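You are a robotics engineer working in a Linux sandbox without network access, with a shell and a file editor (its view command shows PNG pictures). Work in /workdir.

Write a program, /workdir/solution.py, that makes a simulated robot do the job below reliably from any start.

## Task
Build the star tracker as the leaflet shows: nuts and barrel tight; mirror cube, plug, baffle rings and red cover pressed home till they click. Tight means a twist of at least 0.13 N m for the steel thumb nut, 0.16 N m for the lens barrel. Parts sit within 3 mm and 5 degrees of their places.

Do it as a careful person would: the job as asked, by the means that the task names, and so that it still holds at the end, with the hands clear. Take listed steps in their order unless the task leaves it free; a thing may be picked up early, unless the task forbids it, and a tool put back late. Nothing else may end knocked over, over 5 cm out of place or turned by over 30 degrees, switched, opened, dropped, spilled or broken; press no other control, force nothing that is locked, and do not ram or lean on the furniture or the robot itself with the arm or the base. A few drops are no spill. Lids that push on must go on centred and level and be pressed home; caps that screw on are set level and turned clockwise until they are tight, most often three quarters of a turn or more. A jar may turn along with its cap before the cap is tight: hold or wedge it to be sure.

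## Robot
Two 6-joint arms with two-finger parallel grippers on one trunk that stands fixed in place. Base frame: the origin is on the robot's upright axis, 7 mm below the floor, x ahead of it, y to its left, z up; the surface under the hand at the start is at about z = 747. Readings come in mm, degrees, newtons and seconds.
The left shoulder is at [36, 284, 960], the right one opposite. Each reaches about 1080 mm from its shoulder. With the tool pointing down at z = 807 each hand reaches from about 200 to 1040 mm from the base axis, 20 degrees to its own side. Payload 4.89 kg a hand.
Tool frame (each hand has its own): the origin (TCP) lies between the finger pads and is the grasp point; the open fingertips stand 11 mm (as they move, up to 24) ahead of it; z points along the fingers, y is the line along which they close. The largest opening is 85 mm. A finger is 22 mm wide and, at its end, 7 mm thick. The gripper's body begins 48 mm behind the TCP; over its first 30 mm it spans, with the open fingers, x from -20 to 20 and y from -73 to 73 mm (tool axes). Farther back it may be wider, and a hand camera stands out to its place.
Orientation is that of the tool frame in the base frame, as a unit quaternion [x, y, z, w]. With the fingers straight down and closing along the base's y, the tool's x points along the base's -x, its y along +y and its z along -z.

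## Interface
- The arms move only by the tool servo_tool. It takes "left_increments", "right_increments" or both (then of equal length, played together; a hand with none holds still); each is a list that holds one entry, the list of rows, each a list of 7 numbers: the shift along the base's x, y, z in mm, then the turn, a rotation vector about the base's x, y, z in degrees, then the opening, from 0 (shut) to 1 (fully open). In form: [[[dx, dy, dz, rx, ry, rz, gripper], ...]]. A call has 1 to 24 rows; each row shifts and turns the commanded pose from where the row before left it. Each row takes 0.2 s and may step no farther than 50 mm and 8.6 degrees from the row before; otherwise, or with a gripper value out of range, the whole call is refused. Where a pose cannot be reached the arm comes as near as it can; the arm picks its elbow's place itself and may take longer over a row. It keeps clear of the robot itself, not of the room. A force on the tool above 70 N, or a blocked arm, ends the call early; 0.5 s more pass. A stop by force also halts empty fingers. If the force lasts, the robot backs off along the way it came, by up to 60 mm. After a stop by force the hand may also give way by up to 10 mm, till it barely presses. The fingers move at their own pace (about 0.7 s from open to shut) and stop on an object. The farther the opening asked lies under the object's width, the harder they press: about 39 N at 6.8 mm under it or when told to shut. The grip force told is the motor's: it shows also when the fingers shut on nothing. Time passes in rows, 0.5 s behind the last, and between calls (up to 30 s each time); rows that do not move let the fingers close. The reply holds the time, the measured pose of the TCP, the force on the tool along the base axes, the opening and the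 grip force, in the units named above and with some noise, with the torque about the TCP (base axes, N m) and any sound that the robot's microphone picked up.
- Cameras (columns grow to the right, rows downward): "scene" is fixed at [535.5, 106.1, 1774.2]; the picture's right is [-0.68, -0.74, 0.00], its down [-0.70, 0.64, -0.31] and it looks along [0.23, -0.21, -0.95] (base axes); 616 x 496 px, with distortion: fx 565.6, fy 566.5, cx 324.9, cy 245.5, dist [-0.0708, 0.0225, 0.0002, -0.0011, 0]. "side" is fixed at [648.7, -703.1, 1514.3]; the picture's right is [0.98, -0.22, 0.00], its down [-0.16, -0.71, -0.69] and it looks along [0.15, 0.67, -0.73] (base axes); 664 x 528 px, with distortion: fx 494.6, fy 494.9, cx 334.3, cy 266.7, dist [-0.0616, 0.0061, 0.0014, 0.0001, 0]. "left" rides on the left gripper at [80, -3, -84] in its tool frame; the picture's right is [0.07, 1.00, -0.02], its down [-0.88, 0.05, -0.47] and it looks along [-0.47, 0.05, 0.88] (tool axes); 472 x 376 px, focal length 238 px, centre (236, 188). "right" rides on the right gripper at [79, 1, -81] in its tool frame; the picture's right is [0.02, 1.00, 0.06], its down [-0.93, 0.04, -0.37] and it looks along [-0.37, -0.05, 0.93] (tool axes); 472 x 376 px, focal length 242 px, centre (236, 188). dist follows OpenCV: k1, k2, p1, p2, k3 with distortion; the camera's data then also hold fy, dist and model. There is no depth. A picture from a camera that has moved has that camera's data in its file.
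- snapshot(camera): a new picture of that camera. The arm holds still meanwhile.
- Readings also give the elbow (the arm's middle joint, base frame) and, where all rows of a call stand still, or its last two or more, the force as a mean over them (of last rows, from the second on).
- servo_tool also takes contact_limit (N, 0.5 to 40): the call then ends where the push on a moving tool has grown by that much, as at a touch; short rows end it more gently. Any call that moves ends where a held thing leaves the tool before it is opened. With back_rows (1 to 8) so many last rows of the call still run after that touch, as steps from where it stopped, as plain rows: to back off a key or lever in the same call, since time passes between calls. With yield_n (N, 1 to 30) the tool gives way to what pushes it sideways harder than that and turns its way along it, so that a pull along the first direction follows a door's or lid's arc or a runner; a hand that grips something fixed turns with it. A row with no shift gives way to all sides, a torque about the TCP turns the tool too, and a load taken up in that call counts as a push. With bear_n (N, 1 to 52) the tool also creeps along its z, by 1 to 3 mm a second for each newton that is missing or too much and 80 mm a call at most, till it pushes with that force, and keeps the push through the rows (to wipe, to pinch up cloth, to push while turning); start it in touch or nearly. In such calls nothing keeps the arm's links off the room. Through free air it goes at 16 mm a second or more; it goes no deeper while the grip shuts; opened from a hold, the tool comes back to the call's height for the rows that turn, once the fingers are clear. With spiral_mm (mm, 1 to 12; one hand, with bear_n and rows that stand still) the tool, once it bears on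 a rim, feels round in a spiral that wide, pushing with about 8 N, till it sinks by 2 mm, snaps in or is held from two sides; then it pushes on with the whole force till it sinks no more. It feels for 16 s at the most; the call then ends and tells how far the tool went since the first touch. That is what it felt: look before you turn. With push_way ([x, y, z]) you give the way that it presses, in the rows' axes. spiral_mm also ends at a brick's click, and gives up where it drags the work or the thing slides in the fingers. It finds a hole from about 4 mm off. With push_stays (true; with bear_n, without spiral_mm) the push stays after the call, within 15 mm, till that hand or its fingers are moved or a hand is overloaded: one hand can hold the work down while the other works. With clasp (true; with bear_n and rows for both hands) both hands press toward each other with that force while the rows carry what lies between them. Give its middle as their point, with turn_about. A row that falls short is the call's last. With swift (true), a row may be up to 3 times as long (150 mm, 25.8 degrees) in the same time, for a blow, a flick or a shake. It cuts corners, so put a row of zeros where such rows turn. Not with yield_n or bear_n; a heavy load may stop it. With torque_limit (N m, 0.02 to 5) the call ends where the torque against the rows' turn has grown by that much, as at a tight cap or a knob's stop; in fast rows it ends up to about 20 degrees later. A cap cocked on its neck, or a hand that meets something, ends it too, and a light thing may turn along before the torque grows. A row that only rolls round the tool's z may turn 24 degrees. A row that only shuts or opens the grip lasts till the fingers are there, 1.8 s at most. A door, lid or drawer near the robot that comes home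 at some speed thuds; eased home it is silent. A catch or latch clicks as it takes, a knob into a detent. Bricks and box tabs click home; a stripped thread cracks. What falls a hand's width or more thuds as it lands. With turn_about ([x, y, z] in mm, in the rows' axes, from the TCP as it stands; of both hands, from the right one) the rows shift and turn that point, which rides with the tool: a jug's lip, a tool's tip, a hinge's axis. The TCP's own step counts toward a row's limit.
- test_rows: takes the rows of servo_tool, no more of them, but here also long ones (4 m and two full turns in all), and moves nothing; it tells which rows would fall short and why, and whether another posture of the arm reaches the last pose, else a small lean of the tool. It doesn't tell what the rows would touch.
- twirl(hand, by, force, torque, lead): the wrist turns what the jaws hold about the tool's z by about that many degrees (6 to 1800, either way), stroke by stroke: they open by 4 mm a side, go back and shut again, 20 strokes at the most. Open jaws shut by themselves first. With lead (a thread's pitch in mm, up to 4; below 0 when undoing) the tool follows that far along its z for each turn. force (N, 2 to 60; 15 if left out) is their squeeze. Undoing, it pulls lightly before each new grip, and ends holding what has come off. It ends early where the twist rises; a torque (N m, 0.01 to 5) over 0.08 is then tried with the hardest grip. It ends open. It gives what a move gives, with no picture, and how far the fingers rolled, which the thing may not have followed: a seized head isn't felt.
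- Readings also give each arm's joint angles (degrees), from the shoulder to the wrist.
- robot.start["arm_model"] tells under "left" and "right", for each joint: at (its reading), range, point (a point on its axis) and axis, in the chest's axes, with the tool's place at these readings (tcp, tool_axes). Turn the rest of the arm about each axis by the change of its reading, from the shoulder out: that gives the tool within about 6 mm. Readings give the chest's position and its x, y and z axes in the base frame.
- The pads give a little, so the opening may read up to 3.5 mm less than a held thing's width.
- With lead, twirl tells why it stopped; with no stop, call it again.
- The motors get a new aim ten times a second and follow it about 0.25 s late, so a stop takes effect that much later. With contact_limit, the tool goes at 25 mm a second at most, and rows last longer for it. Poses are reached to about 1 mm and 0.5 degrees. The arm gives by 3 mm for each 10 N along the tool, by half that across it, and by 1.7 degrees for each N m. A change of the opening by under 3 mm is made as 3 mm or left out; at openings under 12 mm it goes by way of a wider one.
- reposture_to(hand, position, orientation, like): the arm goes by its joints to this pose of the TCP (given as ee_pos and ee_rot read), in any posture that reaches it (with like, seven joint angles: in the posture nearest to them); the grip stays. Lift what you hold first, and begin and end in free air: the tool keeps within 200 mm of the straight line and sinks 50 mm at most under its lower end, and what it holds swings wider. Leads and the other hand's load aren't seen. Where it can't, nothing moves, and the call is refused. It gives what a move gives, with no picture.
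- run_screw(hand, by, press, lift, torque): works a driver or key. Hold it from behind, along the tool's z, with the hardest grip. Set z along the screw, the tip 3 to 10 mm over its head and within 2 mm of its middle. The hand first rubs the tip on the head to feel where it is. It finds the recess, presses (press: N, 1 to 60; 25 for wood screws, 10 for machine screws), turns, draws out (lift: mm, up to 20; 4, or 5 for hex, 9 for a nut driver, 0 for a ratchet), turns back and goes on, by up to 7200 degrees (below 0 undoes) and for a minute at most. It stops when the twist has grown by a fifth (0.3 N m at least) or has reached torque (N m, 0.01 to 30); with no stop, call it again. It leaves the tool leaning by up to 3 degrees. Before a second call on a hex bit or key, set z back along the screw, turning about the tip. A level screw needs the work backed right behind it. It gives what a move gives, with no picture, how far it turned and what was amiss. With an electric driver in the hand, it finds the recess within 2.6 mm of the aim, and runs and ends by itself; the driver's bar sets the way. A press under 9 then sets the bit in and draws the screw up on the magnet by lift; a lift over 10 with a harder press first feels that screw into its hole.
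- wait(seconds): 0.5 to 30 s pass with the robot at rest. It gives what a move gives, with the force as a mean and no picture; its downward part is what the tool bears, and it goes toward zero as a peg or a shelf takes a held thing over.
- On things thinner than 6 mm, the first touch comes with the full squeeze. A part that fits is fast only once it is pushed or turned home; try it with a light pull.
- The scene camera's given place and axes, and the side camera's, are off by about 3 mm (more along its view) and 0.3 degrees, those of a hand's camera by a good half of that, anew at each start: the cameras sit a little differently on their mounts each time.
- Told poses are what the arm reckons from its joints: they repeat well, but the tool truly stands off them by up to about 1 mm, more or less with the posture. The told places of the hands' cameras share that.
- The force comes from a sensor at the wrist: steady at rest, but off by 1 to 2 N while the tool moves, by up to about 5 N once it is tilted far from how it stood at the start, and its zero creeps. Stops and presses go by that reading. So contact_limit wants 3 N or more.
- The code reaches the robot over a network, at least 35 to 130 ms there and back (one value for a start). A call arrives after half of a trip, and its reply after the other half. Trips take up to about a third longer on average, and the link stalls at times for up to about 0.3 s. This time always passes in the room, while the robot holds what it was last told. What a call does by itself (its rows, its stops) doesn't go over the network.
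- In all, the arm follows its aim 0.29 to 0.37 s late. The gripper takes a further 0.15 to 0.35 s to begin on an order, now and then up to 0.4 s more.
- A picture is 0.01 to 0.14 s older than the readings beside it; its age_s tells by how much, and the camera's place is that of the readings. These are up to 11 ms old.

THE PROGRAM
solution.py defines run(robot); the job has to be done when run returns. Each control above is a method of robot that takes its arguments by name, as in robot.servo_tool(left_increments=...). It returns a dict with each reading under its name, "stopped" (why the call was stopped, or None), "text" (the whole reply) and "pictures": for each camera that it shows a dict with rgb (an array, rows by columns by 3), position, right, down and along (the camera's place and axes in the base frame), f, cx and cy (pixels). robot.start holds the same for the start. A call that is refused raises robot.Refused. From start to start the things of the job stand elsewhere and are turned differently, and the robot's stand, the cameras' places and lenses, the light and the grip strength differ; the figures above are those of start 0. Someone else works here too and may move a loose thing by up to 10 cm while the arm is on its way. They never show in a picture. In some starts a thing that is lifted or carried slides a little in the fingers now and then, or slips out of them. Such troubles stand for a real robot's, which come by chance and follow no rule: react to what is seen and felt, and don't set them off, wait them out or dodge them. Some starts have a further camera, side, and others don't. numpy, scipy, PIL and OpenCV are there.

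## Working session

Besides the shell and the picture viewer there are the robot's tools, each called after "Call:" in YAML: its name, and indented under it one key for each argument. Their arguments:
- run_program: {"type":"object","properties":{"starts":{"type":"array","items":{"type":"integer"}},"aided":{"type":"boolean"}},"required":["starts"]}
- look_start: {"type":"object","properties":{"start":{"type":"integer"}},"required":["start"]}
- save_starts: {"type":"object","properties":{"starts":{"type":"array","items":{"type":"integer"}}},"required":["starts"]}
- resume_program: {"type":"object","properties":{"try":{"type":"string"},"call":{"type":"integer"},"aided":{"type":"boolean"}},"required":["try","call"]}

Start 0 reads:
clock: 0.0
left_ee_pos: [521.9, 203.8, 1081.0]
left_ee_rot: [0.0, 1.0, 0.0, 0.0]
left_ft_force: [0.0, 0.0, 0.0]
left_ft_torque: [0.0, 0.0, 0.0]
left_grip_width: 85.1
left_gripper_force: 0.1
left_joint angles: [9.8, 0.7, 0.0, 98.4, 99.1, 90.0, 9.8]
left_elbow: [64.0, 412.0, 1385.0]
right_ee_pos: [615.3, -290.8, 1056.8]
right_ee_rot: [0.0, 1.0, 0.0, -0.001]
right_ft_force: [0.0, 0.0, 0.0]
right_ft_torque: [0.0, 0.0, 0.0]
right_grip_width: 85.1
right_gripper_force: 0.0
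right_joint angles: [-0.5, 9.6, 0.0, 92.2, 101.7, 90.0, -0.5]
right_elbow: [131.0, -414.1, 1378.9]
chest position: [-0.0, -0.0, 959.9]
chest axes: [[1.0, 0.0, 0.0], [0.0, 1.0, 0.0], [0.0, 0.0, 1.0]]
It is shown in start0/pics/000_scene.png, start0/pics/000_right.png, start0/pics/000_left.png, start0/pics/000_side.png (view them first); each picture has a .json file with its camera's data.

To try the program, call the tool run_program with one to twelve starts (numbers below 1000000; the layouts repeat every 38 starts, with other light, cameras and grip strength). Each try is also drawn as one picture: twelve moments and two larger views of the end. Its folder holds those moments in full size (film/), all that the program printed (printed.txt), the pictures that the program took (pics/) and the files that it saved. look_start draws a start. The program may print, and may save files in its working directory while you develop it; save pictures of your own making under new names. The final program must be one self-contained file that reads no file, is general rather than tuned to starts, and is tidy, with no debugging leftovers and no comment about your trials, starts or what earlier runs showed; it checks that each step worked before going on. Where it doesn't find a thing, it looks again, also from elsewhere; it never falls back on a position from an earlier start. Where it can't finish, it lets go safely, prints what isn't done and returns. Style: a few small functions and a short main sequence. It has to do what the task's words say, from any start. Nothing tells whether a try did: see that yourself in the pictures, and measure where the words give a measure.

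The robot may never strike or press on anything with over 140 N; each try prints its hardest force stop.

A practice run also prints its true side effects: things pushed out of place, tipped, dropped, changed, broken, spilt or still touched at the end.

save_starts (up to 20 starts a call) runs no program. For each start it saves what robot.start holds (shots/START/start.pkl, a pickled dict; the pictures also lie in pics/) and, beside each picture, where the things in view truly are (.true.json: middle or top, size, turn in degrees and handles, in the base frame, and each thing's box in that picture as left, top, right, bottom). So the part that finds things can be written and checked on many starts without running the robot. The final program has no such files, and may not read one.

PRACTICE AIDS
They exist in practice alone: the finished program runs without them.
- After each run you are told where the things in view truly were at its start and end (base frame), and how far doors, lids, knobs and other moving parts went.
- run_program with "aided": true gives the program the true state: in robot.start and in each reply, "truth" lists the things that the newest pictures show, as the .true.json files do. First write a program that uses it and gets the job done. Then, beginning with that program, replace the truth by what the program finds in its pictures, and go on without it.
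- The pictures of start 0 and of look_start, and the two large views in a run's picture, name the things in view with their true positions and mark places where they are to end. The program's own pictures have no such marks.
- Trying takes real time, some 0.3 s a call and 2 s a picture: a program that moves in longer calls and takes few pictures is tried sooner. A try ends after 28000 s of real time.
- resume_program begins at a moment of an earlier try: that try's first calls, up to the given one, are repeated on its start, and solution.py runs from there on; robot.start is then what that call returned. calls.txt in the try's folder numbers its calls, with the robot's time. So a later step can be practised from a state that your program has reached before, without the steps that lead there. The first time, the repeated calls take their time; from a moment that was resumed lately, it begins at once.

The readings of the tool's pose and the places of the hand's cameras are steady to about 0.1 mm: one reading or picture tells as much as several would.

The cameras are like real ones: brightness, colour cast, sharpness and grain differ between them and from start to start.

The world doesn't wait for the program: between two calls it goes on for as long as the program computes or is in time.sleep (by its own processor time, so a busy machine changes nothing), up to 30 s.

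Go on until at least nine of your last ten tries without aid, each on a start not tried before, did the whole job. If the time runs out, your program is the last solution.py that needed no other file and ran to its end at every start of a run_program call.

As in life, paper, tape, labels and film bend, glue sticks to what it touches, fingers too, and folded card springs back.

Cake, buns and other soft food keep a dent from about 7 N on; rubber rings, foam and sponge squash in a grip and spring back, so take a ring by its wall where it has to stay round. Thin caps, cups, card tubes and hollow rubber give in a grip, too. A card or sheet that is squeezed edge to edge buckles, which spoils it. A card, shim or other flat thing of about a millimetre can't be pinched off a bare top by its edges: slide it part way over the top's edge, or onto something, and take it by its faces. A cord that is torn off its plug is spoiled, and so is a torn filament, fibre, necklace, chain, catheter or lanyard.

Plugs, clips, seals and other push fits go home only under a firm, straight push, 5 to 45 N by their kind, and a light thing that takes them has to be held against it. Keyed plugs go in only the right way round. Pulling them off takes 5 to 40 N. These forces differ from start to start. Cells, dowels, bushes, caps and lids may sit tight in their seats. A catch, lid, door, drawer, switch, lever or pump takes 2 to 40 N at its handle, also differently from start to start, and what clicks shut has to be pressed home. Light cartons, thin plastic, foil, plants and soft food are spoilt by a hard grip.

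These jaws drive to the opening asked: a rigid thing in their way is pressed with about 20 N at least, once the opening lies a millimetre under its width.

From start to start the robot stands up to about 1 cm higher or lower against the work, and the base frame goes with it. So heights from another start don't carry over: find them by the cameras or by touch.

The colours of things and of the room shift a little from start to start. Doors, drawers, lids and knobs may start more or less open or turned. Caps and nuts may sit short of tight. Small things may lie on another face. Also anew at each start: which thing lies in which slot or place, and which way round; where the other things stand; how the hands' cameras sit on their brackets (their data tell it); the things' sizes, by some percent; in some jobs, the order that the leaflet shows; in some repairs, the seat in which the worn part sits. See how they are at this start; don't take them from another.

```bash
cd /workdir; ls -laR . | head -50; cat start0/pics/*.json; nproc; free -g; python3 -c "import cv2, numpy, scipy; print(cv2.__version__, numpy.__version__, scipy.__version__)"
```

```text
.:
total 16
drwxr-xr-x  4 agent agent 4096 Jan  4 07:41 .
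drwxr-xr-x 22 root  root  4096 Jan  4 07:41 ..
drwxr-xr-x  2 agent agent 4096 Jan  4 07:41 pics
drwxr-xr-x  3 agent agent 4096 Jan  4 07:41 start0

./pics:
total 8
drwxr-xr-x 2 agent agent 4096 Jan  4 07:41 .
drwxr-xr-x 4 agent agent 4096 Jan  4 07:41 ..

./start0:
total 12
drwxr-xr-x 3 agent agent 4096 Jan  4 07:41 .
drwxr-xr-x 4 agent agent 4096 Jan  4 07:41 ..
drwxr-xr-x 2 agent agent 4096 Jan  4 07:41 pics

./start0/pics:
total 1372
drwxr-xr-x 2 agent agent   4096 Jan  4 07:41 .
drwxr-xr-x 3 agent agent   4096 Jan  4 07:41 ..
-rw-r--r-- 1 agent agent    196 Jan  1  1970 000_left.json
-rw-r--r-- 1 agent agent 244146 Jan  1  1970 000_left.png
-rw-r--r-- 1 agent agent    197 Jan  1  1970 000_right.json
-rw-r--r-- 1 agent agent 199133 Jan  1  1970 000_right.png
-rw-r--r-- 1 agent agent    276 Jan  1  1970 000_scene.json
-rw-r--r-- 1 agent agent 427969 Jan  1  1970 000_scene.png
-rw-r--r-- 1 agent agent    275 Jan  1  1970 000_side.json
-rw-r--r-- 1 agent agent 501288 Jan  1  1970 000_side.png
{"position": [441.8, 200.9, 1165.0], "right": [-0.0684, 0.9975, 0.0193], "down": [0.8813, 0.0513, 0.4699], "along": [0.4676, 0.0491, -0.8825], "f": 238.3, "cx": 236.0, "cy": 188.0, "age_s": 0.103}{"position": [538.0, -289.6, 1137.9], "right": [-0.018, 0.9979, -0.0615], "down": [0.9302, 0.0393, 0.3649], "along": [0.3667, -0.0507, -0.929], "f": 241.8, "cx": 236.0, "cy": 188.0, "age_s": 0.093}{"position": [535.5, 106.1, 1774.2], "right": [-0.6762, -0.7367, 0.0], "down": [-0.6996, 0.6421, -0.3134], "along": [0.2309, -0.2119, -0.9496], "f": 565.6, "cx": 324.9, "cy": 245.5, "fy": 566.5, "dist": [-0.0708, 0.0225, 0.0002, -0.0011, 0], "model": "radial", "age_s": 0.098}{"position": [648.7, -703.1, 1514.3], "right": [0.9752, -0.2212, 0.0], "down": [-0.1609, -0.7093, -0.6863], "along": [0.1518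, 0.6693, -0.7273], "f": 494.6, "cx": 334.3, "cy": 266.7, "fy": 494.9, "dist": [-0.0616, 0.0061, 0.0014, 0.0001, 0], "model": "radial", "age_s": 0.108}2
               total        used        free      shared  buff/cache   available
Mem:               3           0           3           0           0           3
Swap:              0           0           0
4.12.0 2.3.5 1.16.1
```

View /workdir/start0/pics/000_scene.png

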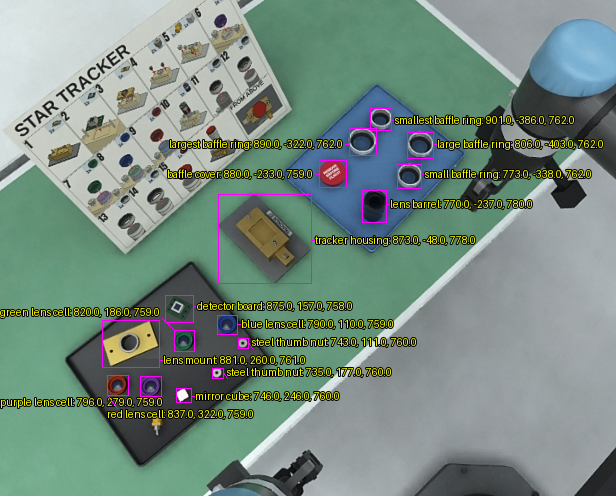

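View /workdir/start0/pics/000_right.png

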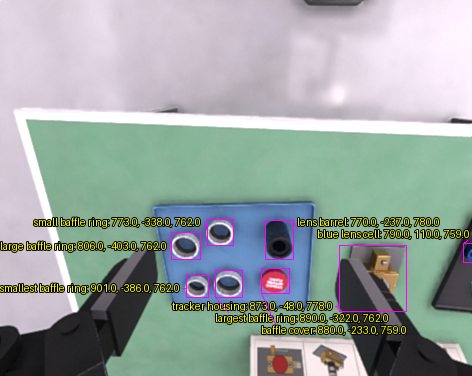

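View /workdir/start0/pics/000_left.png

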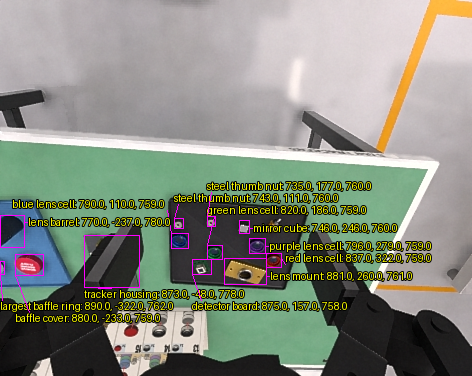

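View /workdir/start0/pics/000_side.png

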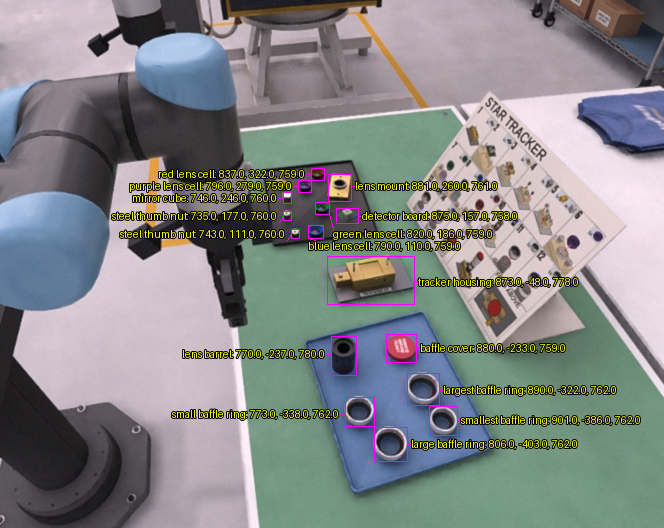

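Call:
save_starts:
  starts: [0,1,2,3,4,5,6,7,8,9,10,11,12,13,14,15,16,17,18,19]

```text
shots/0: start.pkl, pics/000_scene.true.json, pics/000_right.true.json, pics/000_left.true.json, pics/000_side.true.json
shots/1: start.pkl, pics/000_scene.true.json, pics/000_right.true.json, pics/000_left.true.json, pics/000_side.true.json
shots/2: start.pkl, pics/000_scene.true.json, pics/000_right.true.json, pics/000_left.true.json, pics/000_side.true.json
shots/3: start.pkl, pics/000_scene.true.json, pics/000_right.true.json, pics/000_left.true.json, pics/000_side.true.json
shots/4: start.pkl, pics/000_scene.true.json, pics/000_right.true.json, pics/000_left.true.json, pics/000_side.true.json
shots/5: start.pkl, pics/000_scene.true.json, pics/000_right.true.json, pics/000_left.true.json, pics/000_side.true.json
shots/6: start.pkl, pics/000_scene.true.json, pics/000_right.true.json, pics/000_left.true.json, pics/000_side.true.json
shots/7: start.pkl, pics/000_scene.true.json, pics/000_right.true.json, pics/000_left.true.json, pics/000_side.true.json
shots/8: start.pkl, pics/000_scene.true.json, pics/000_right.true.json, pics/000_left.true.json, pics/000_side.true.json
shots/9: start.pkl, pics/000_scene.true.json, pics/000_right.true.json, pics/000_left.true.json, pics/000_side.true.json
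shots/10: start.pkl, pics/000_scene.true.json, pics/000_right.true.json, pics/000_left.true.json, pics/000_side.true.json
shots/11: start.pkl, pics/000_scene.true.json, pics/000_right.true.json, pics/000_left.true.json, pics/000_side.true.json
shots/12: start.pkl, pics/000_scene.true.json, pics/000_right.true.json, pics/000_left.true.json, pics/000_side.true.json
shots/13: start.pkl, pics/000_scene.true.json, pics/000_right.true.json, pics/000_left.true.json, pics/000_side.true.json
shots/14: start.pkl, pics/000_scene.true.json, pics/000_right.true.json, pics/000_left.true.json, pics/000_side.true.json
shots/15: start.pkl, pics/000_scene.true.json, pics/000_right.true.json, pics/000_left.true.json, pics/000_side.true.json
shots/16: start.pkl, pics/000_scene.true.json, pics/000_right.true.json, pics/000_left.true.json, pics/000_side.true.json
shots/17: start.pkl, pics/000_scene.true.json, pics/000_right.true.json, pics/000_left.true.json, pics/000_side.true.json
shots/18: start.pkl, pics/000_scene.true.json, pics/000_right.true.json, pics/000_left.true.json, pics/000_side.true.json
shots/19: start.pkl, pics/000_scene.true.json, pics/000_right.true.json, pics/000_left.true.json, pics/000_side.true.json
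```

```bash
cd /workdir; ls -la shots/0 shots/0/pics; cat shots/0/pics/000_scene.true.json; echo; python3 -c "
import pickle
d=pickle.load(open('shots/0/start.pkl','rb'))
for k,v in d.items():
    if k!='pictures': print(k, v)
for k,v in d['pictures'].items(): print(k, {a:(b if a!='rgb' else b.shape) for a,b in v.items()})
"
```

```text
shots/0:
total 2980
drwxr-xr-x  3 agent agent    4096 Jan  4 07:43 .
drwxr-xr-x 22 agent agent    4096 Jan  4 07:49 ..
drwxr-xr-x  2 agent agent    4096 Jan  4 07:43 pics
-rw-r--r--  1 agent agent 3038442 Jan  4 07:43 start.pkl

shots/0/pics:
total 1356
drwxr-xr-x 2 agent agent   4096 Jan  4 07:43 .
drwxr-xr-x 3 agent agent   4096 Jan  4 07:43 ..
-rw-r--r-- 1 agent agent    196 Jan  1  1970 000_left.json
-rw-r--r-- 1 agent agent 237363 Jan  1  1970 000_left.png
-rw-r--r-- 1 agent agent   2717 Jan  1  1970 000_left.true.json
-rw-r--r-- 1 agent agent    197 Jan  1  1970 000_right.json
-rw-r--r-- 1 agent agent 193926 Jan  1  1970 000_right.png
-rw-r--r-- 1 agent agent   2582 Jan  1  1970 000_right.true.json
-rw-r--r-- 1 agent agent    276 Jan  1  1970 000_scene.json
-rw-r--r-- 1 agent agent 417117 Jan  1  1970 000_scene.png
-rw-r--r-- 1 agent agent   2814 Jan  1  1970 000_scene.true.json
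-rw-r--r-- 1 agent agent    275 Jan  1  1970 000_side.json
-rw-r--r-- 1 agent agent 494285 Jan  1  1970 000_side.png
-rw-r--r-- 1 agent agent   2814 Jan  1  1970 000_side.true.json
{"time_s": 0.0, "things": [{"name": "tracker housing", "centre": [873.0, -48.0, 778.0], "size": [159.0, 94.0, 62.0], "yaw": 2.0, "tilt": 0, "foot_top_z": [747.0, 809.0], "box": [218, 194, 311, 283]}, {"name": "detector board", "centre": [875.0, 157.0, 758.0], "size": [41.0, 34.0, 13.0], "yaw": -159.0, "tilt": 0, "foot_top_z": [751.0, 764.0], "box": [165, 295, 193, 322]}, {"name": "lens mount", "centre": [881.0, 260.0, 761.0], "size": [90.0, 49.0, 19.0], "yaw": -109.0, "tilt": 0, "foot_top_z": [751.0, 770.0], "box": [102, 320, 159, 367]}, {"name": "purple lens cell", "centre": [796.0, 279.0, 759.0], "size": [34.0, 34.0, 15.0], "yaw": 7.0, "tilt": 0, "foot_top_z": [751.0, 766.0], "box": [140, 376, 161, 396]}, {"name": "green lens cell", "centre": [820.0, 186.0, 759.0], "size": [34.0, 34.0, 15.0], "yaw": -91.0, "tilt": 0, "foot_top_z": [751.0, 766.0], "box": [174, 330, 194, 351]}, {"name": "blue lens cell", "centre": [790.0, 110.0, 759.0], "size": [34.0, 34.0, 15.0], "yaw": -172.0, "tilt": 0, "foot_top_z": [751.0, 766.0], "box": [217, 315, 237, 334]}, {"name": "red lens cell", "centre": [837.0, 322.0, 759.0], "size": [34.0, 34.0, 15.0], "yaw": -151.0, "tilt": 0, "foot_top_z": [751.0, 766.0], "box": [107, 375, 128, 395]}, {"name": "steel thumb nut", "centre": [743.0, 111.0, 760.0], "size": [17.0, 17.0, 18.0], "yaw": -76.0, "tilt": 0, "foot_top_z": [751.0, 769.0], "box": [238, 338, 248, 348]}, {"name": "steel thumb nut", "centre": [735.0, 177.0, 760.0], "size": [17.0, 17.0, 18.0], "yaw": 23.0, "tilt": 0, "foot_top_z": [751.0, 769.0], "box": [212, 368, 223, 378]}, {"name": "lens barrel", "centre": [770.0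, -237.0, 780.0], "size": [42.0, 42.0, 58.0], "yaw": -139.0, "tilt": 0, "foot_top_z": [751.0, 809.0], "box": [362, 190, 386, 222]}, {"name": "smallest baffle ring", "centre": [901.0, -386.0, 762.0], "size": [42.0, 42.0, 21.0], "yaw": 124.0, "tilt": 0, "foot_top_z": [751.0, 772.0], "box": [370, 108, 391, 130]}, {"name": "small baffle ring", "centre": [773.0, -338.0, 762.0], "size": [46.0, 46.0, 21.0], "yaw": 128.0, "tilt": 0, "foot_top_z": [751.0, 772.0], "box": [397, 164, 421, 188]}, {"name": "large baffle ring", "centre": [806.0, -403.0, 762.0], "size": [50.0, 50.0, 21.0], "yaw": -160.0, "tilt": 0, "foot_top_z": [751.0, 772.0], "box": [407, 132, 433, 158]}, {"name": "largest baffle ring", "centre": [890.0, -322.0, 762.0], "size": [53.0, 53.0, 21.0], "yaw": -169.0, "tilt": 0, "foot_top_z": [751.0, 772.0], "box": [349, 128, 376, 155]}, {"name": "baffle cover", "centre": [880.0, -233.0, 759.0], "size": [53.0, 53.0, 15.0], "yaw": -96.0, "tilt": 0, "foot_top_z": [751.0, 766.0], "box": [319, 160, 346, 187]}, {"name": "mirror cube", "centre": [746.0, 246.0, 760.0], "size": [17.0, 17.0, 17.0], "yaw": 170.0, "tilt": 0, "foot_top_z": [751.0, 768.0], "box": [176, 388, 191, 402]}]}
stopped None
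text clock: 0.0
left_ee_pos: [521.9, 203.8, 1081.0]
left_ee_rot: [0.0, 1.0, 0.0, 0.0]
left_ft_force: [0.0, 0.0, 0.0]
left_ft_torque: [0.0, 0.0, 0.0]
left_grip_width: 85.1
left_gripper_force: 0.1
left_joint angles: [9.8, 0.7, 0.0, 98.4, 99.1, 90.0, 9.8]
left_elbow: [64.0, 412.0, 1385.0]
right_ee_pos: [615.3, -290.8, 1056.8]
right_ee_rot: [0.0, 1.0, 0.0, -0.001]
right_ft_force: [0.0, 0.0, 0.0]
right_ft_torque: [0.0, 0.0, 0.0]
right_grip_width: 85.1
right_gripper_force: 0.0
right_joint angles: [-0.5, 9.6, 0.0, 92.2, 101.7, 90.0, -0.5]
right_elbow: [131.0, -414.1, 1378.9]
chest position: [-0.0, -0.0, 959.9]
chest axes: [[1.0, 0.0, 0.0], [0.0, 1.0, 0.0], [0.0, 0.0, 1.0]]
clock 0.0
left_ee_pos [521.9, 203.8, 1081.0]
left_ee_rot [0.0, 1.0, 0.0, 0.0]
left_ft_force [0.0, 0.0, 0.0]
left_ft_torque [0.0, 0.0, 0.0]
left_grip_width 85.1
left_gripper_force 0.1
left_joint angles [9.8, 0.7, 0.0, 98.4, 99.1, 90.0, 9.8]
left_elbow [64.0, 412.0, 1385.0]
right_ee_pos [615.3, -290.8, 1056.8]
right_ee_rot [0.0, 1.0, 0.0, -0.001]
right_ft_force [0.0, 0.0, 0.0]
right_ft_torque [0.0, 0.0, 0.0]
right_grip_width 85.1
right_gripper_force 0.0
right_joint angles [-0.5, 9.6, 0.0, 92.2, 101.7, 90.0, -0.5]
right_elbow [131.0, -414.1, 1378.9]
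chest position [-0.0, -0.0, 959.9]
chest axes [[1.0, 0.0, 0.0], [0.0, 1.0, 0.0], [0.0, 0.0, 1.0]]
arm_model {'left': {'at': [9.81, 0.69, 0.0, 98.41, 99.09, 89.98, 9.84], 'range': [[-170.0, 170.0], [-95.0, 112.0], [0.0, 0.0], [2.0, 164.0], [-66.0, 273.0], [-170.0, 170.0], [-175.0, 175.0]], 'point': [[60.0, 420.0, 0.0], [36.5, 284.0, 0.0], [36.5, 284.0, 0.0], [63.8, 412.2, 425.0], [445.2, 346.3, 363.0], [423.6, 221.1, 363.0], [522.1, 204.0, 263.0]], 'axis': [[0.0, 0.0, -1.0], [0.1704, 0.9854, 0.0], [0.0, 0.0, 0.0], [0.1704, 0.9854, 0.0], [-0.1704, -0.9854, 0.0], [0.9854, -0.1704, -0.0002], [0.0003, 0.0004, 1.0]], 'slides': [False, False, False, False, False, False, False], 'tcp': [522.1, 204.0, 120.9], 'tool_axes': [[-1.0, -0.0004, 0.0003], [-0.0004, 1.0, -0.0004], [-0.0003, -0.0004, -1.0]]}, 'right': {'at': [-0.5, 9.6, 0.0, 92.2, 101.73, 90.01, -0.49], 'range': [[-170.0, 170.0], [-95.0, 112.0], [0.0, 0.0], [2.0, 164.0], [-66.0, 273.0], [-170.0, 170.0], [-175.0, 175.0]], 'point': [[60.0, -420.0, 0.0], [61.2, -282.0, 0.0], [61.2, -282.0, 0.0], [130.9, -413.6, 419.0], [514.6, -417.0, 338.9], [515.7, -290.0, 338.9], [615.6, -290.9, 238.8]], 'axis': [[0.0, 0.0, 1.0], [0.0088, 1.0, 0.0], [0.0, 0.0, 0.0], [0.0088, 1.0, 0.0], [-0.0088, -1.0, 0.0], [-1.0, 0.0088, 0.0012], [-0.0012, -0.0002, -1.0]], 'slides': [False, False, False, False, False, False, False], 'tcp': [615.4, -290.9, 96.7], 'tool_axes': [[-1.0, 0.0001, 0.0012], [0.0001, 1.0, -0.0002], [-0.0012, -0.0002, -1.0]]}}
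scene {'position': array([ 535.5,  106.1, 1774.2]), 'right': array([-0.6762, -0.7367,  0.    ]), 'down': array([-0.6996,  0.6421, -0.3134]), 'along': array([ 0.2309, -0.2119, -0.9496]), 'f': 565.6, 'cx': 324.9, 'cy': 245.5, 'fy': 566.5, 'dist': array([-0.0708,  0.0225,  0.0002, -0.0011,  0.    ]), 'model': 'radial', 'age_s': 0.098, 'rgb': (496, 616, 3)}
right {'position': array([ 538. , -289.6, 1137.9]), 'right': array([-0.018 ,  0.9979, -0.0615]), 'down': array([0.9302, 0.0393, 0.3649]), 'along': array([ 0.3667, -0.0507, -0.929 ]), 'f': 241.8, 'cx': 236.0, 'cy': 188.0, 'age_s': 0.093, 'rgb': (376, 472, 3)}
left {'position': array([ 441.8,  200.9, 1165. ]), 'right': array([-0.0684,  0.9975,  0.0193]), 'down': array([0.8813, 0.0513, 0.4699]), 'along': array([ 0.4676,  0.0491, -0.8825]), 'f': 238.3, 'cx': 236.0, 'cy': 188.0, 'age_s': 0.103, 'rgb': (376, 472, 3)}
side {'position': array([ 648.7, -703.1, 1514.3]), 'right': array([ 0.9752, -0.2212,  0.    ]), 'down': array([-0.1609, -0.7093, -0.6863]), 'along': array([ 0.1518,  0.6693, -0.7273]), 'f': 494.6, 'cx': 334.3, 'cy': 266.7, 'fy': 494.9, 'dist': array([-0.0616,  0.0061,  0.0014,  0.0001,  0.    ]), 'model': 'radial', 'age_s': 0.108, 'rgb': (528, 664, 3)}
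```

Call:
save_starts:
  starts: [20,21,22,23,24,25,26,27,28,29,30,31,32,33,34,35,36,37,38,39]

```text
shots/20: start.pkl, pics/000_scene.true.json, pics/000_right.true.json, pics/000_left.true.json, pics/000_side.true.json
shots/21: start.pkl, pics/000_scene.true.json, pics/000_right.true.json, pics/000_left.true.json, pics/000_side.true.json
shots/22: start.pkl, pics/000_scene.true.json, pics/000_right.true.json, pics/000_left.true.json, pics/000_side.true.json
shots/23: start.pkl, pics/000_scene.true.json, pics/000_right.true.json, pics/000_left.true.json, pics/000_side.true.json
shots/24: start.pkl, pics/000_scene.true.json, pics/000_right.true.json, pics/000_left.true.json, pics/000_side.true.json
shots/25: start.pkl, pics/000_scene.true.json, pics/000_right.true.json, pics/000_left.true.json, pics/000_side.true.json
shots/26: start.pkl, pics/000_scene.true.json, pics/000_right.true.json, pics/000_left.true.json, pics/000_side.true.json
shots/27: start.pkl, pics/000_scene.true.json, pics/000_right.true.json, pics/000_left.true.json, pics/000_side.true.json
shots/28: start.pkl, pics/000_scene.true.json, pics/000_right.true.json, pics/000_left.true.json, pics/000_side.true.json
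shots/29: start.pkl, pics/000_scene.true.json, pics/000_right.true.json, pics/000_left.true.json, pics/000_side.true.json
shots/30: start.pkl, pics/000_scene.true.json, pics/000_right.true.json, pics/000_left.true.json, pics/000_side.true.json
shots/31: start.pkl, pics/000_scene.true.json, pics/000_right.true.json, pics/000_left.true.json, pics/000_side.true.json
shots/32: start.pkl, pics/000_scene.true.json, pics/000_right.true.json, pics/000_left.true.json, pics/000_side.true.json
shots/33: start.pkl, pics/000_scene.true.json, pics/000_right.true.json, pics/000_left.true.json, pics/000_side.true.json
shots/34: start.pkl, pics/000_scene.true.json, pics/000_right.true.json, pics/000_left.true.json, pics/000_side.true.json
shots/35: start.pkl, pics/000_scene.true.json, pics/000_right.true.json, pics/000_left.true.json, pics/000_side.true.json
shots/36: start.pkl, pics/000_scene.true.json, pics/000_right.true.json, pics/000_left.true.json, pics/000_side.true.json
shots/37: start.pkl, pics/000_scene.true.json, pics/000_right.true.json, pics/000_left.true.json, pics/000_side.true.json
shots/38: start.pkl, pics/000_scene.true.json, pics/000_right.true.json, pics/000_left.true.json, pics/000_side.true.json
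shots/39: start.pkl, pics/000_scene.true.json, pics/000_right.true.json, pics/000_left.true.json, pics/000_side.true.json
```

```bash
cd /workdir; mkdir -p v; python3 -c "
from PIL import Image
im=Image.open('shots/0/pics/000_scene.png').crop((0,0,320,290)).resize((1280,1160),Image.LANCZOS); im.save('v/a.png')
ims=[Image.open(f'shots/{i}/pics/000_scene.png') for i in range(1,7)]
W=Image.new('RGB',(660*3,530*2))
for i,m in enumerate(ims): W.paste(m,(660*(i%3),530*(i//3)))
W.save('v/b.png')
"
python3 - <<'E'
import json,glob,pickle
for s in range(40):
    T={}
    for f in glob.glob(f'/workdir/shots/{s}/pics/*.true.json'):
        for t in json.load(open(f))['things']: T[t['name']]=t
    d=pickle.load(open(f'/workdir/shots/{s}/start.pkl','rb'))
    h=T['tracker housing']
    print(s,len(T),h['centre'],h['size'],h['yaw'],h['foot_top_z'],[ (T[n]['centre'][:2],T[n]['size']) for n in ['lens mount','lens barrel']],{k:(v['rgb'].shape[:2],v['f']) for k,v in d['pictures'].items() if k in('left','right')})
E
```

```text
0 15 [873.0, -48.0, 778.0] [159.0, 94.0, 62.0] 2.0 [747.0, 809.0] [([881.0, 260.0], [90.0, 49.0, 19.0]), ([770.0, -237.0], [42.0, 42.0, 58.0])] {'right': ((376, 472), 241.8), 'left': ((376, 472), 238.3)}
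1 15 [711.0, 7.0, 780.0] [162.0, 96.0, 63.0] -58.0 [749.0, 812.0] [([922.0, 232.0], [92.0, 50.0, 19.0]), ([701.0, -219.0], [43.0, 43.0, 59.0])] {'right': ((376, 472), 230.3), 'left': ((376, 472), 215.8)}
2 15 [772.0, -188.0, 768.0] [167.0, 99.0, 65.0] -94.0 [736.0, 801.0] [([860.0, 131.0], [95.0, 51.0, 20.0]), ([722.0, -354.0], [44.0, 44.0, 61.0])] {'right': ((376, 472), 230.7), 'left': ((376, 472), 235.1)}
3 15 [654.0, -80.0, 765.0] [157.0, 93.0, 61.0] -112.0 [735.0, 796.0] [([948.0, 200.0], [89.0, 48.0, 19.0]), ([655.0, -233.0], [42.0, 42.0, 57.0])] {'right': ((376, 472), 216.5), 'left': ((376, 472), 218.8)}
4 15 [763.0, 72.0, 762.0] [157.0, 93.0, 61.0] 156.0 [731.0, 792.0] [([815.0, 375.0], [89.0, 48.0, 19.0]), ([759.0, -231.0], [42.0, 42.0, 57.0])] {'right': ((376, 472), 200.0), 'left': ((376, 472), 204.2)}
5 15 [841.0, 15.0, 770.0] [167.0, 98.0, 65.0] 73.0 [738.0, 803.0] [([882.0, 377.0], [94.0, 51.0, 20.0]), ([805.0, -174.0], [44.0, 44.0, 61.0])] {'right': ((376, 472), 228.0), 'left': ((376, 472), 225.2)}
6 15 [790.0, 41.0, 779.0] [165.0, 97.0, 64.0] 90.0 [747.0, 811.0] [([948.0, 334.0], [93.0, 51.0, 19.0]), ([724.0, -184.0], [44.0, 44.0, 60.0])] {'right': ((376, 472), 209.1), 'left': ((376, 472), 222.7)}
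7 15 [689.0, 162.0, 775.0] [164.0, 96.0, 63.0] 5.0 [743.0, 806.0] [([869.0, 432.0], [92.0, 50.0, 19.0]), ([775.0, -95.0], [43.0, 43.0, 60.0])] {'right': ((376, 472), 226.2), 'left': ((376, 472), 220.0)}
8 15 [884.0, -253.0, 762.0] [158.0, 93.0, 61.0] 175.0 [732.0, 793.0] [([988.0, 202.0], [89.0, 48.0, 19.0]), ([671.0, -329.0], [42.0, 42.0, 58.0])] {'right': ((376, 472), 229.3), 'left': ((376, 472), 212.9)}
9 15 [717.0, 23.0, 781.0] [165.0, 97.0, 64.0] -114.0 [749.0, 813.0] [([846.0, 373.0], [93.0, 51.0, 19.0]), ([717.0, -202.0], [44.0, 44.0, 60.0])] {'right': ((376, 472), 207.3), 'left': ((376, 472), 211.5)}
10 15 [868.0, -265.0, 782.0] [165.0, 97.0, 64.0] -157.0 [750.0, 814.0] [([906.0, 79.0], [93.0, 50.0, 19.0]), ([713.0, -430.0], [44.0, 44.0, 60.0])] {'right': ((376, 472), 237.9), 'left': ((376, 472), 203.7)}
11 15 [895.0, 44.0, 767.0] [158.0, 93.0, 61.0] 102.0 [737.0, 798.0] [([834.0, 362.0], [89.0, 48.0, 19.0]), ([791.0, -211.0], [42.0, 42.0, 58.0])] {'right': ((376, 472), 229.2), 'left': ((376, 472), 206.7)}
12 15 [730.0, 106.0, 771.0] [165.0, 97.0, 64.0] -153.0 [739.0, 803.0] [([877.0, 413.0], [93.0, 50.0, 19.0]), ([812.0, -72.0], [44.0, 44.0, 60.0])] {'right': ((376, 472), 225.3), 'left': ((376, 472), 195.4)}
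13 15 [770.0, -59.0, 770.0] [170.0, 100.0, 66.0] -33.0 [737.0, 803.0] [([986.0, 203.0], [96.0, 52.0, 20.0]), ([704.0, -265.0], [45.0, 45.0, 62.0])] {'right': ((376, 472), 199.1), 'left': ((376, 472), 210.6)}
14 15 [729.0, -84.0, 766.0] [160.0, 94.0, 62.0] -13.0 [735.0, 797.0] [([890.0, 159.0], [90.0, 49.0, 19.0]), ([754.0, -272.0], [42.0, 42.0, 58.0])] {'right': ((376, 472), 227.2), 'left': ((376, 472), 243.3)}
15 15 [724.0, -29.0, 771.0] [169.0, 100.0, 66.0] 156.0 [738.0, 804.0] [([1007.0, 293.0], [96.0, 52.0, 20.0]), ([757.0, -214.0], [45.0, 45.0, 62.0])] {'right': ((376, 472), 211.0), 'left': ((376, 472), 214.3)}
16 15 [698.0, 22.0, 766.0] [160.0, 94.0, 62.0] 27.0 [735.0, 797.0] [([897.0, 241.0], [90.0, 49.0, 19.0]), ([784.0, -218.0], [42.0, 42.0, 58.0])] {'right': ((376, 472), 204.3), 'left': ((376, 472), 196.7)}
17 15 [710.0, 90.0, 773.0] [166.0, 98.0, 65.0] 95.0 [741.0, 805.0] [([915.0, 415.0], [94.0, 51.0, 20.0]), ([758.0, -77.0], [44.0, 44.0, 61.0])] {'right': ((376, 472), 244.9), 'left': ((376, 472), 217.3)}
18 15 [935.0, -280.0, 764.0] [161.0, 95.0, 63.0] 47.0 [732.0, 795.0] [([976.0, 118.0], [91.0, 49.0, 19.0]), ([751.0, -468.0], [43.0, 43.0, 59.0])] {'right': ((376, 472), 209.5), 'left': ((376, 472), 229.5)}
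19 15 [752.0, 38.0, 777.0] [159.0, 94.0, 62.0] 147.0 [746.0, 808.0] [([922.0, 323.0], [90.0, 49.0, 19.0]), ([751.0, -173.0], [42.0, 42.0, 58.0])] {'right': ((376, 472), 242.3), 'left': ((376, 472), 196.1)}
20 15 [872.0, 18.0, 777.0] [168.0, 99.0, 65.0] -29.0 [744.0, 810.0] [([975.0, 341.0], [95.0, 51.0, 20.0]), ([763.0, -203.0], [45.0, 45.0, 61.0])] {'right': ((376, 472), 234.3), 'left': ((376, 472), 228.8)}
21 15 [739.0, 127.0, 762.0] [162.0, 95.0, 63.0] -44.0 [730.0, 793.0] [([813.0, 509.0], [91.0, 49.0, 19.0]), ([786.0, -74.0], [43.0, 43.0, 59.0])] {'right': ((376, 472), 210.3), 'left': ((376, 472), 209.2)}
22 15 [667.0, -45.0, 774.0] [161.0, 95.0, 63.0] 83.0 [743.0, 805.0] [([784.0, 308.0], [91.0, 49.0, 19.0]), ([762.0, -223.0], [43.0, 43.0, 59.0])] {'right': ((376, 472), 200.9), 'left': ((376, 472), 205.0)}
23 15 [704.0, -127.0, 768.0] [169.0, 100.0, 66.0] -14.0 [735.0, 801.0] [([965.0, 113.0], [96.0, 52.0, 20.0]), ([734.0, -325.0], [45.0, 45.0, 62.0])] {'right': ((376, 472), 207.2), 'left': ((376, 472), 207.4)}
24 15 [873.0, -204.0, 777.0] [158.0, 93.0, 61.0] 147.0 [746.0, 808.0] [([953.0, 124.0], [89.0, 48.0, 19.0]), ([694.0, -348.0], [42.0, 42.0, 58.0])] {'right': ((376, 472), 207.6), 'left': ((376, 472), 214.8)}
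25 15 [721.0, 66.0, 781.0] [158.0, 93.0, 61.0] -75.0 [750.0, 811.0] [([841.0, 364.0], [89.0, 48.0, 19.0]), ([753.0, -112.0], [42.0, 42.0, 58.0])] {'right': ((376, 472), 215.7), 'left': ((376, 472), 227.3)}
26 15 [720.0, 166.0, 769.0] [163.0, 96.0, 63.0] -166.0 [738.0, 801.0] [([847.0, 482.0], [92.0, 50.0, 19.0]), ([725.0, 22.0], [43.0, 43.0, 59.0])] {'right': ((376, 472), 220.6), 'left': ((376, 472), 231.4)}
27 15 [885.0, -31.0, 772.0] [158.0, 93.0, 61.0] -172.0 [741.0, 802.0] [([947.0, 247.0], [89.0, 48.0, 19.0]), ([807.0, -237.0], [42.0, 42.0, 57.0])] {'right': ((376, 472), 225.0), 'left': ((376, 472), 246.5)}
28 15 [887.0, -173.0, 779.0] [161.0, 95.0, 63.0] 160.0 [748.0, 810.0] [([884.0, 203.0], [91.0, 49.0, 19.0]), ([702.0, -293.0], [43.0, 43.0, 59.0])] {'right': ((376, 472), 208.8), 'left': ((376, 472), 245.7)}
29 15 [691.0, 61.0, 766.0] [160.0, 94.0, 62.0] -131.0 [735.0, 797.0] [([880.0, 392.0], [90.0, 49.0, 19.0]), ([774.0, -81.0], [42.0, 42.0, 58.0])] {'right': ((376, 472), 198.6), 'left': ((376, 472), 195.0)}
30 15 [730.0, -8.0, 772.0] [167.0, 98.0, 65.0] -43.0 [740.0, 805.0] [([789.0, 290.0], [94.0, 51.0, 20.0]), ([736.0, -225.0], [44.0, 44.0, 61.0])] {'right': ((376, 472), 219.8), 'left': ((376, 472), 226.9)}
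31 15 [680.0, -241.0, 772.0] [167.0, 99.0, 65.0] -37.0 [739.0, 804.0] [([937.0, 90.0], [95.0, 51.0, 20.0]), ([708.0, -451.0], [44.0, 44.0, 61.0])] {'right': ((376, 472), 237.7), 'left': ((376, 472), 246.3)}
32 15 [764.0, 127.0, 773.0] [160.0, 94.0, 62.0] -147.0 [741.0, 804.0] [([818.0, 498.0], [90.0, 49.0, 19.0]), ([793.0, -83.0], [42.0, 42.0, 58.0])] {'right': ((376, 472), 229.9), 'left': ((376, 472), 197.7)}
33 15 [827.0, 12.0, 766.0] [166.0, 98.0, 64.0] -95.0 [734.0, 798.0] [([992.0, 368.0], [94.0, 51.0, 20.0]), ([746.0, -164.0], [44.0, 44.0, 60.0])] {'right': ((376, 472), 206.4), 'left': ((376, 472), 239.3)}
34 15 [809.0, -34.0, 780.0] [159.0, 94.0, 62.0] 150.0 [750.0, 811.0] [([866.0, 244.0], [90.0, 49.0, 19.0]), ([811.0, -238.0], [42.0, 42.0, 58.0])] {'right': ((376, 472), 197.8), 'left': ((376, 472), 241.7)}
35 15 [718.0, 206.0, 765.0] [165.0, 97.0, 64.0] 156.0 [733.0, 797.0] [([811.0, 534.0], [93.0, 51.0, 19.0]), ([840.0, 32.0], [44.0, 44.0, 60.0])] {'right': ((376, 472), 243.7), 'left': ((376, 472), 194.8)}
36 15 [889.0, -28.0, 767.0] [159.0, 93.0, 62.0] -99.0 [736.0, 798.0] [([882.0, 317.0], [90.0, 49.0, 19.0]), ([800.0, -194.0], [42.0, 42.0, 58.0])] {'right': ((376, 472), 201.7), 'left': ((376, 472), 197.2)}
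37 15 [766.0, -7.0, 766.0] [162.0, 95.0, 63.0] -110.0 [735.0, 798.0] [([902.0, 315.0], [92.0, 50.0, 19.0]), ([757.0, -196.0], [43.0, 43.0, 59.0])] {'right': ((376, 472), 229.3), 'left': ((376, 472), 236.5)}
38 15 [873.0, -48.0, 778.0] [159.0, 94.0, 62.0] 2.0 [747.0, 809.0] [([881.0, 260.0], [90.0, 49.0, 19.0]), ([770.0, -237.0], [42.0, 42.0, 58.0])] {'right': ((376, 472), 237.4), 'left': ((376, 472), 199.6)}
39 15 [711.0, 7.0, 780.0] [162.0, 96.0, 63.0] -58.0 [749.0, 812.0] [([922.0, 232.0], [92.0, 50.0, 19.0]), ([701.0, -219.0], [43.0, 43.0, 59.0])] {'right': ((376, 472), 196.9), 'left': ((376, 472), 234.6)}
```

View /workdir/v/a.png

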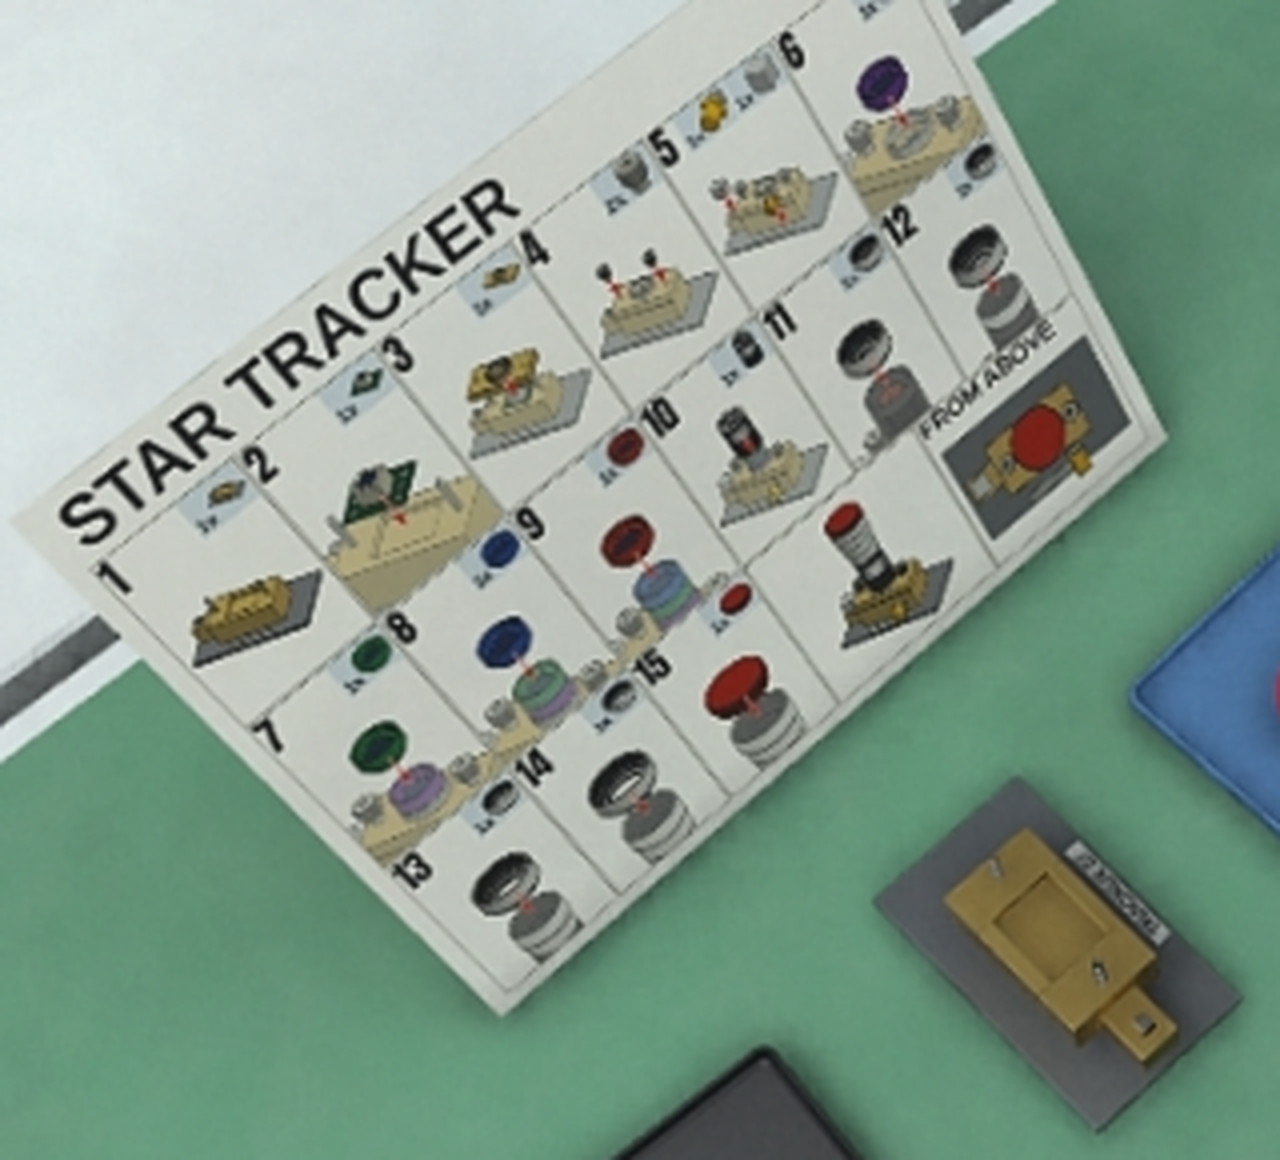

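View /workdir/v/b.png

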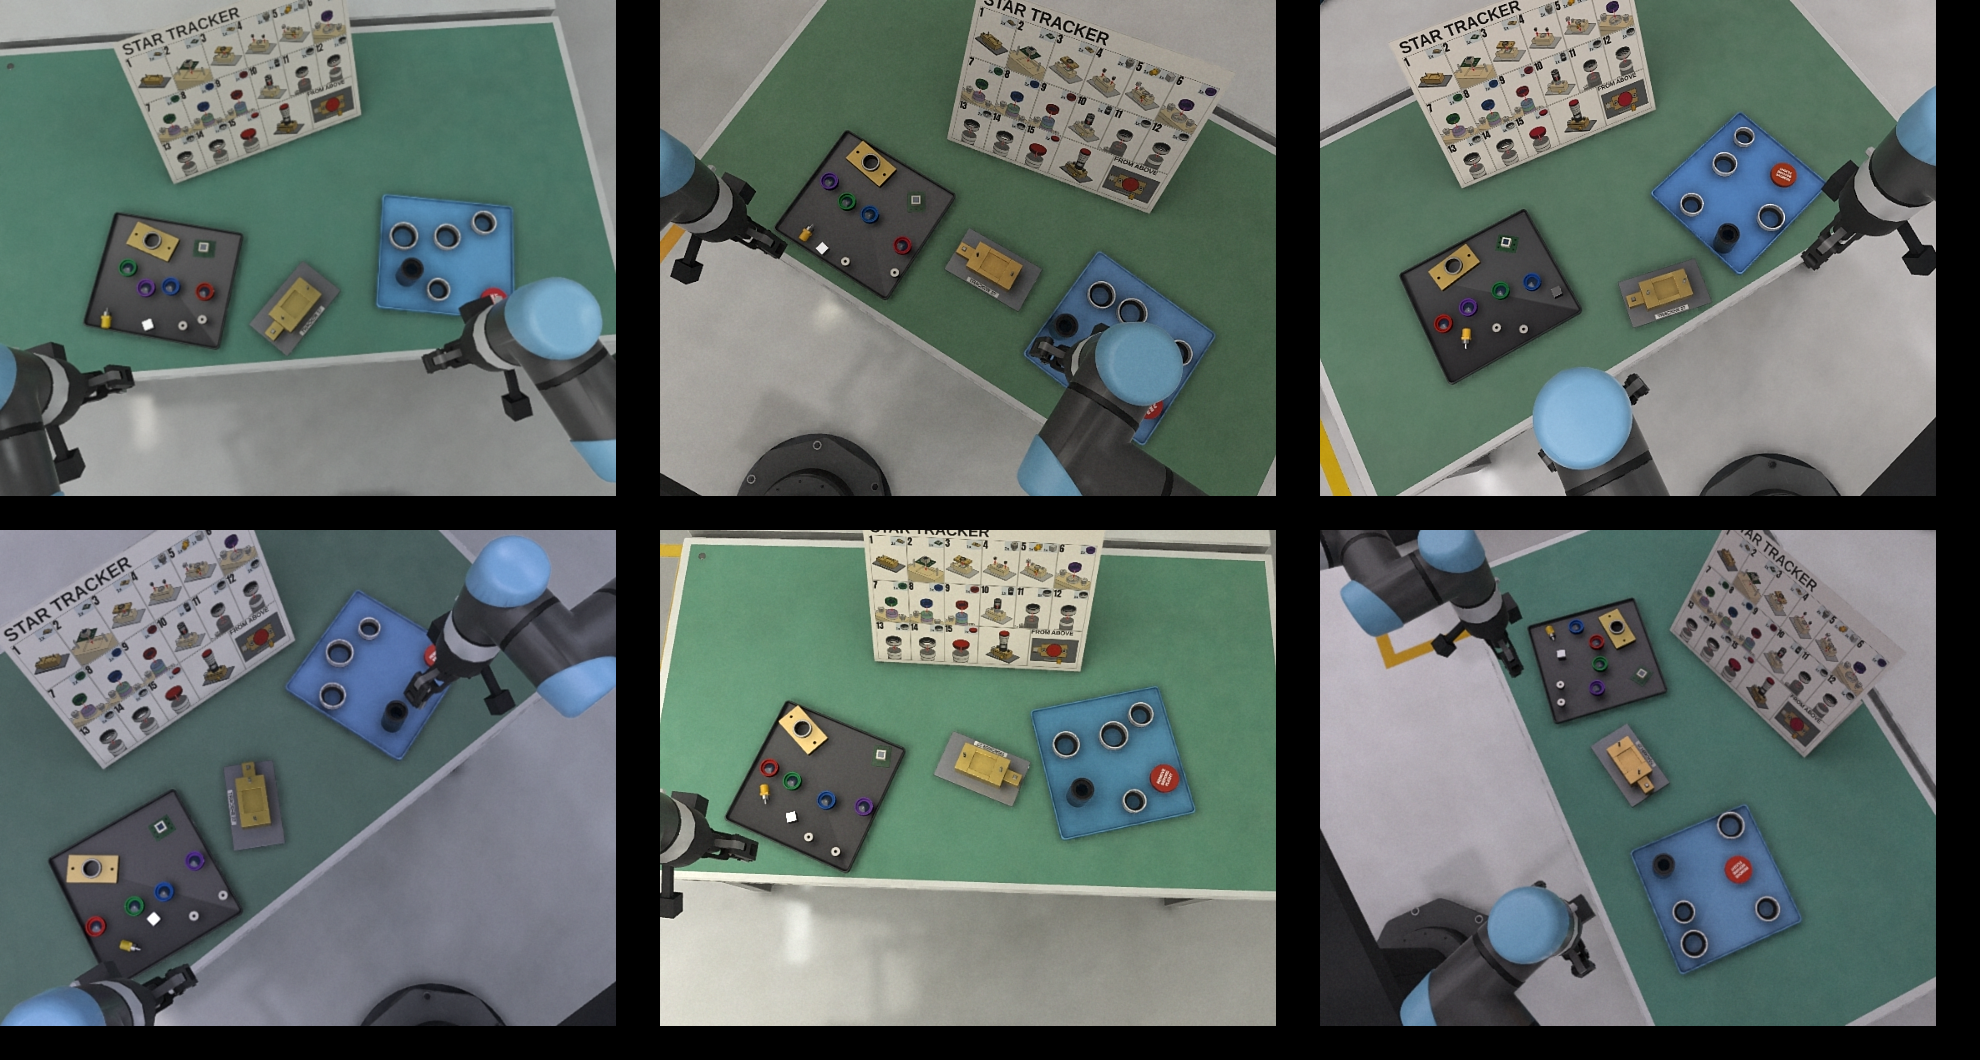

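```bash
cd /workdir; python3 -c "
from PIL import Image
for k,rng in enumerate([range(7,23),range(23,39)]):
    W=Image.new('RGB',(500*4,402*4))
    for i,s in enumerate(rng): W.paste(Image.open(f'shots/{s}/pics/000_scene.png').resize((500,402),Image.LANCZOS),(500*(i%4),402*(i//4)))
    W.save(f'v/b{k}.png')
"
cat > solution.py <<'E'
import numpy as np, pickle, os
from scipy.spatial.transform import Rotation as Rot

def down(yaw, tilt=0):
    return Rot.from_euler('z', yaw, degrees=True) * Rot.from_quat([0,1,0,0]) * Rot.from_euler('y', tilt, degrees=True)

def move(robot, st, hand, pos, rot, g=1.0):
    p0=np.array(st[hand+'_ee_pos']); r0=Rot.from_quat(st[hand+'_ee_rot'])
    d=np.array(pos)-p0; w=(rot*r0.inv()).as_rotvec(degrees=True)
    n=int(max(np.linalg.norm(d)/45, np.linalg.norm(w)/8, 0))+1
    rows=[list(d/n)+list(w/n)+[g]]*n
    while rows:
        st=robot.servo_tool(**{hand+'_increments':[rows[:24]]}); rows=rows[24:]
    print(st['stopped'], st[hand+'_ee_pos'], pos)
    return st

def run(robot):
    print(os.getcwd(), os.listdir('.'))
    print([a for a in dir(robot) if not a.startswith('_')])
    st=robot.start
    print(st.get('truth'))
    def snap(h):
        r=robot.snapshot(camera=h); print(r['text'][:300], list(r.keys()), list(r['pictures'])); return r
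    st=move(robot,st,'left',[780,230,900],down(0,20)); print(st['text'], list(st['pictures'])); snap('left')
    st=move(robot,st,'left',[760,300,820],down(0,0)); snap('left')
    st=move(robot,st,'left',[890,160,810],down(0,0)); snap('left')
    st=move(robot,st,'left',[890,260,810],down(0,0)); snap('left')
    st=move(robot,st,'left',[750,150,810],down(0,0)); snap('left')
    st=move(robot,st,'left',[750,150,900],down(0,0))
    st=move(robot,st,'left',[873,-48,860],down(0,0)); snap('left')
    st=move(robot,st,'left',[873,-48,860],down(-90,0)); snap('left')
    st=move(robot,st,'left',[873,20,830],down(-90,-20)); snap('left')
    st=move(robot,st,'left',[873,20,900],down(-90,0))
    st=move(robot,st,'left',[700,220,1000],down(0,0))
    st=move(robot,st,'right',[830,-320,880],down(0,0)); snap('right')
    st=move(robot,st,'right',[790,-237,850],down(0,0)); snap('right')
    st=move(robot,st,'right',[900,-300,810],down(0,0)); snap('right')
    st=move(robot,st,'right',[900,-300,900],down(0,0))
    st=move(robot,st,'right',[873,-120,850],down(90,-20)); snap('right')
    st=move(robot,st,'right',[873,-120,950],down(0,0))
    for y in (-150,-50,50):
        st=move(robot,st,'right',[1010,y,960],down(0,-30)); snap('right')
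E
```

```text
(no output)
```

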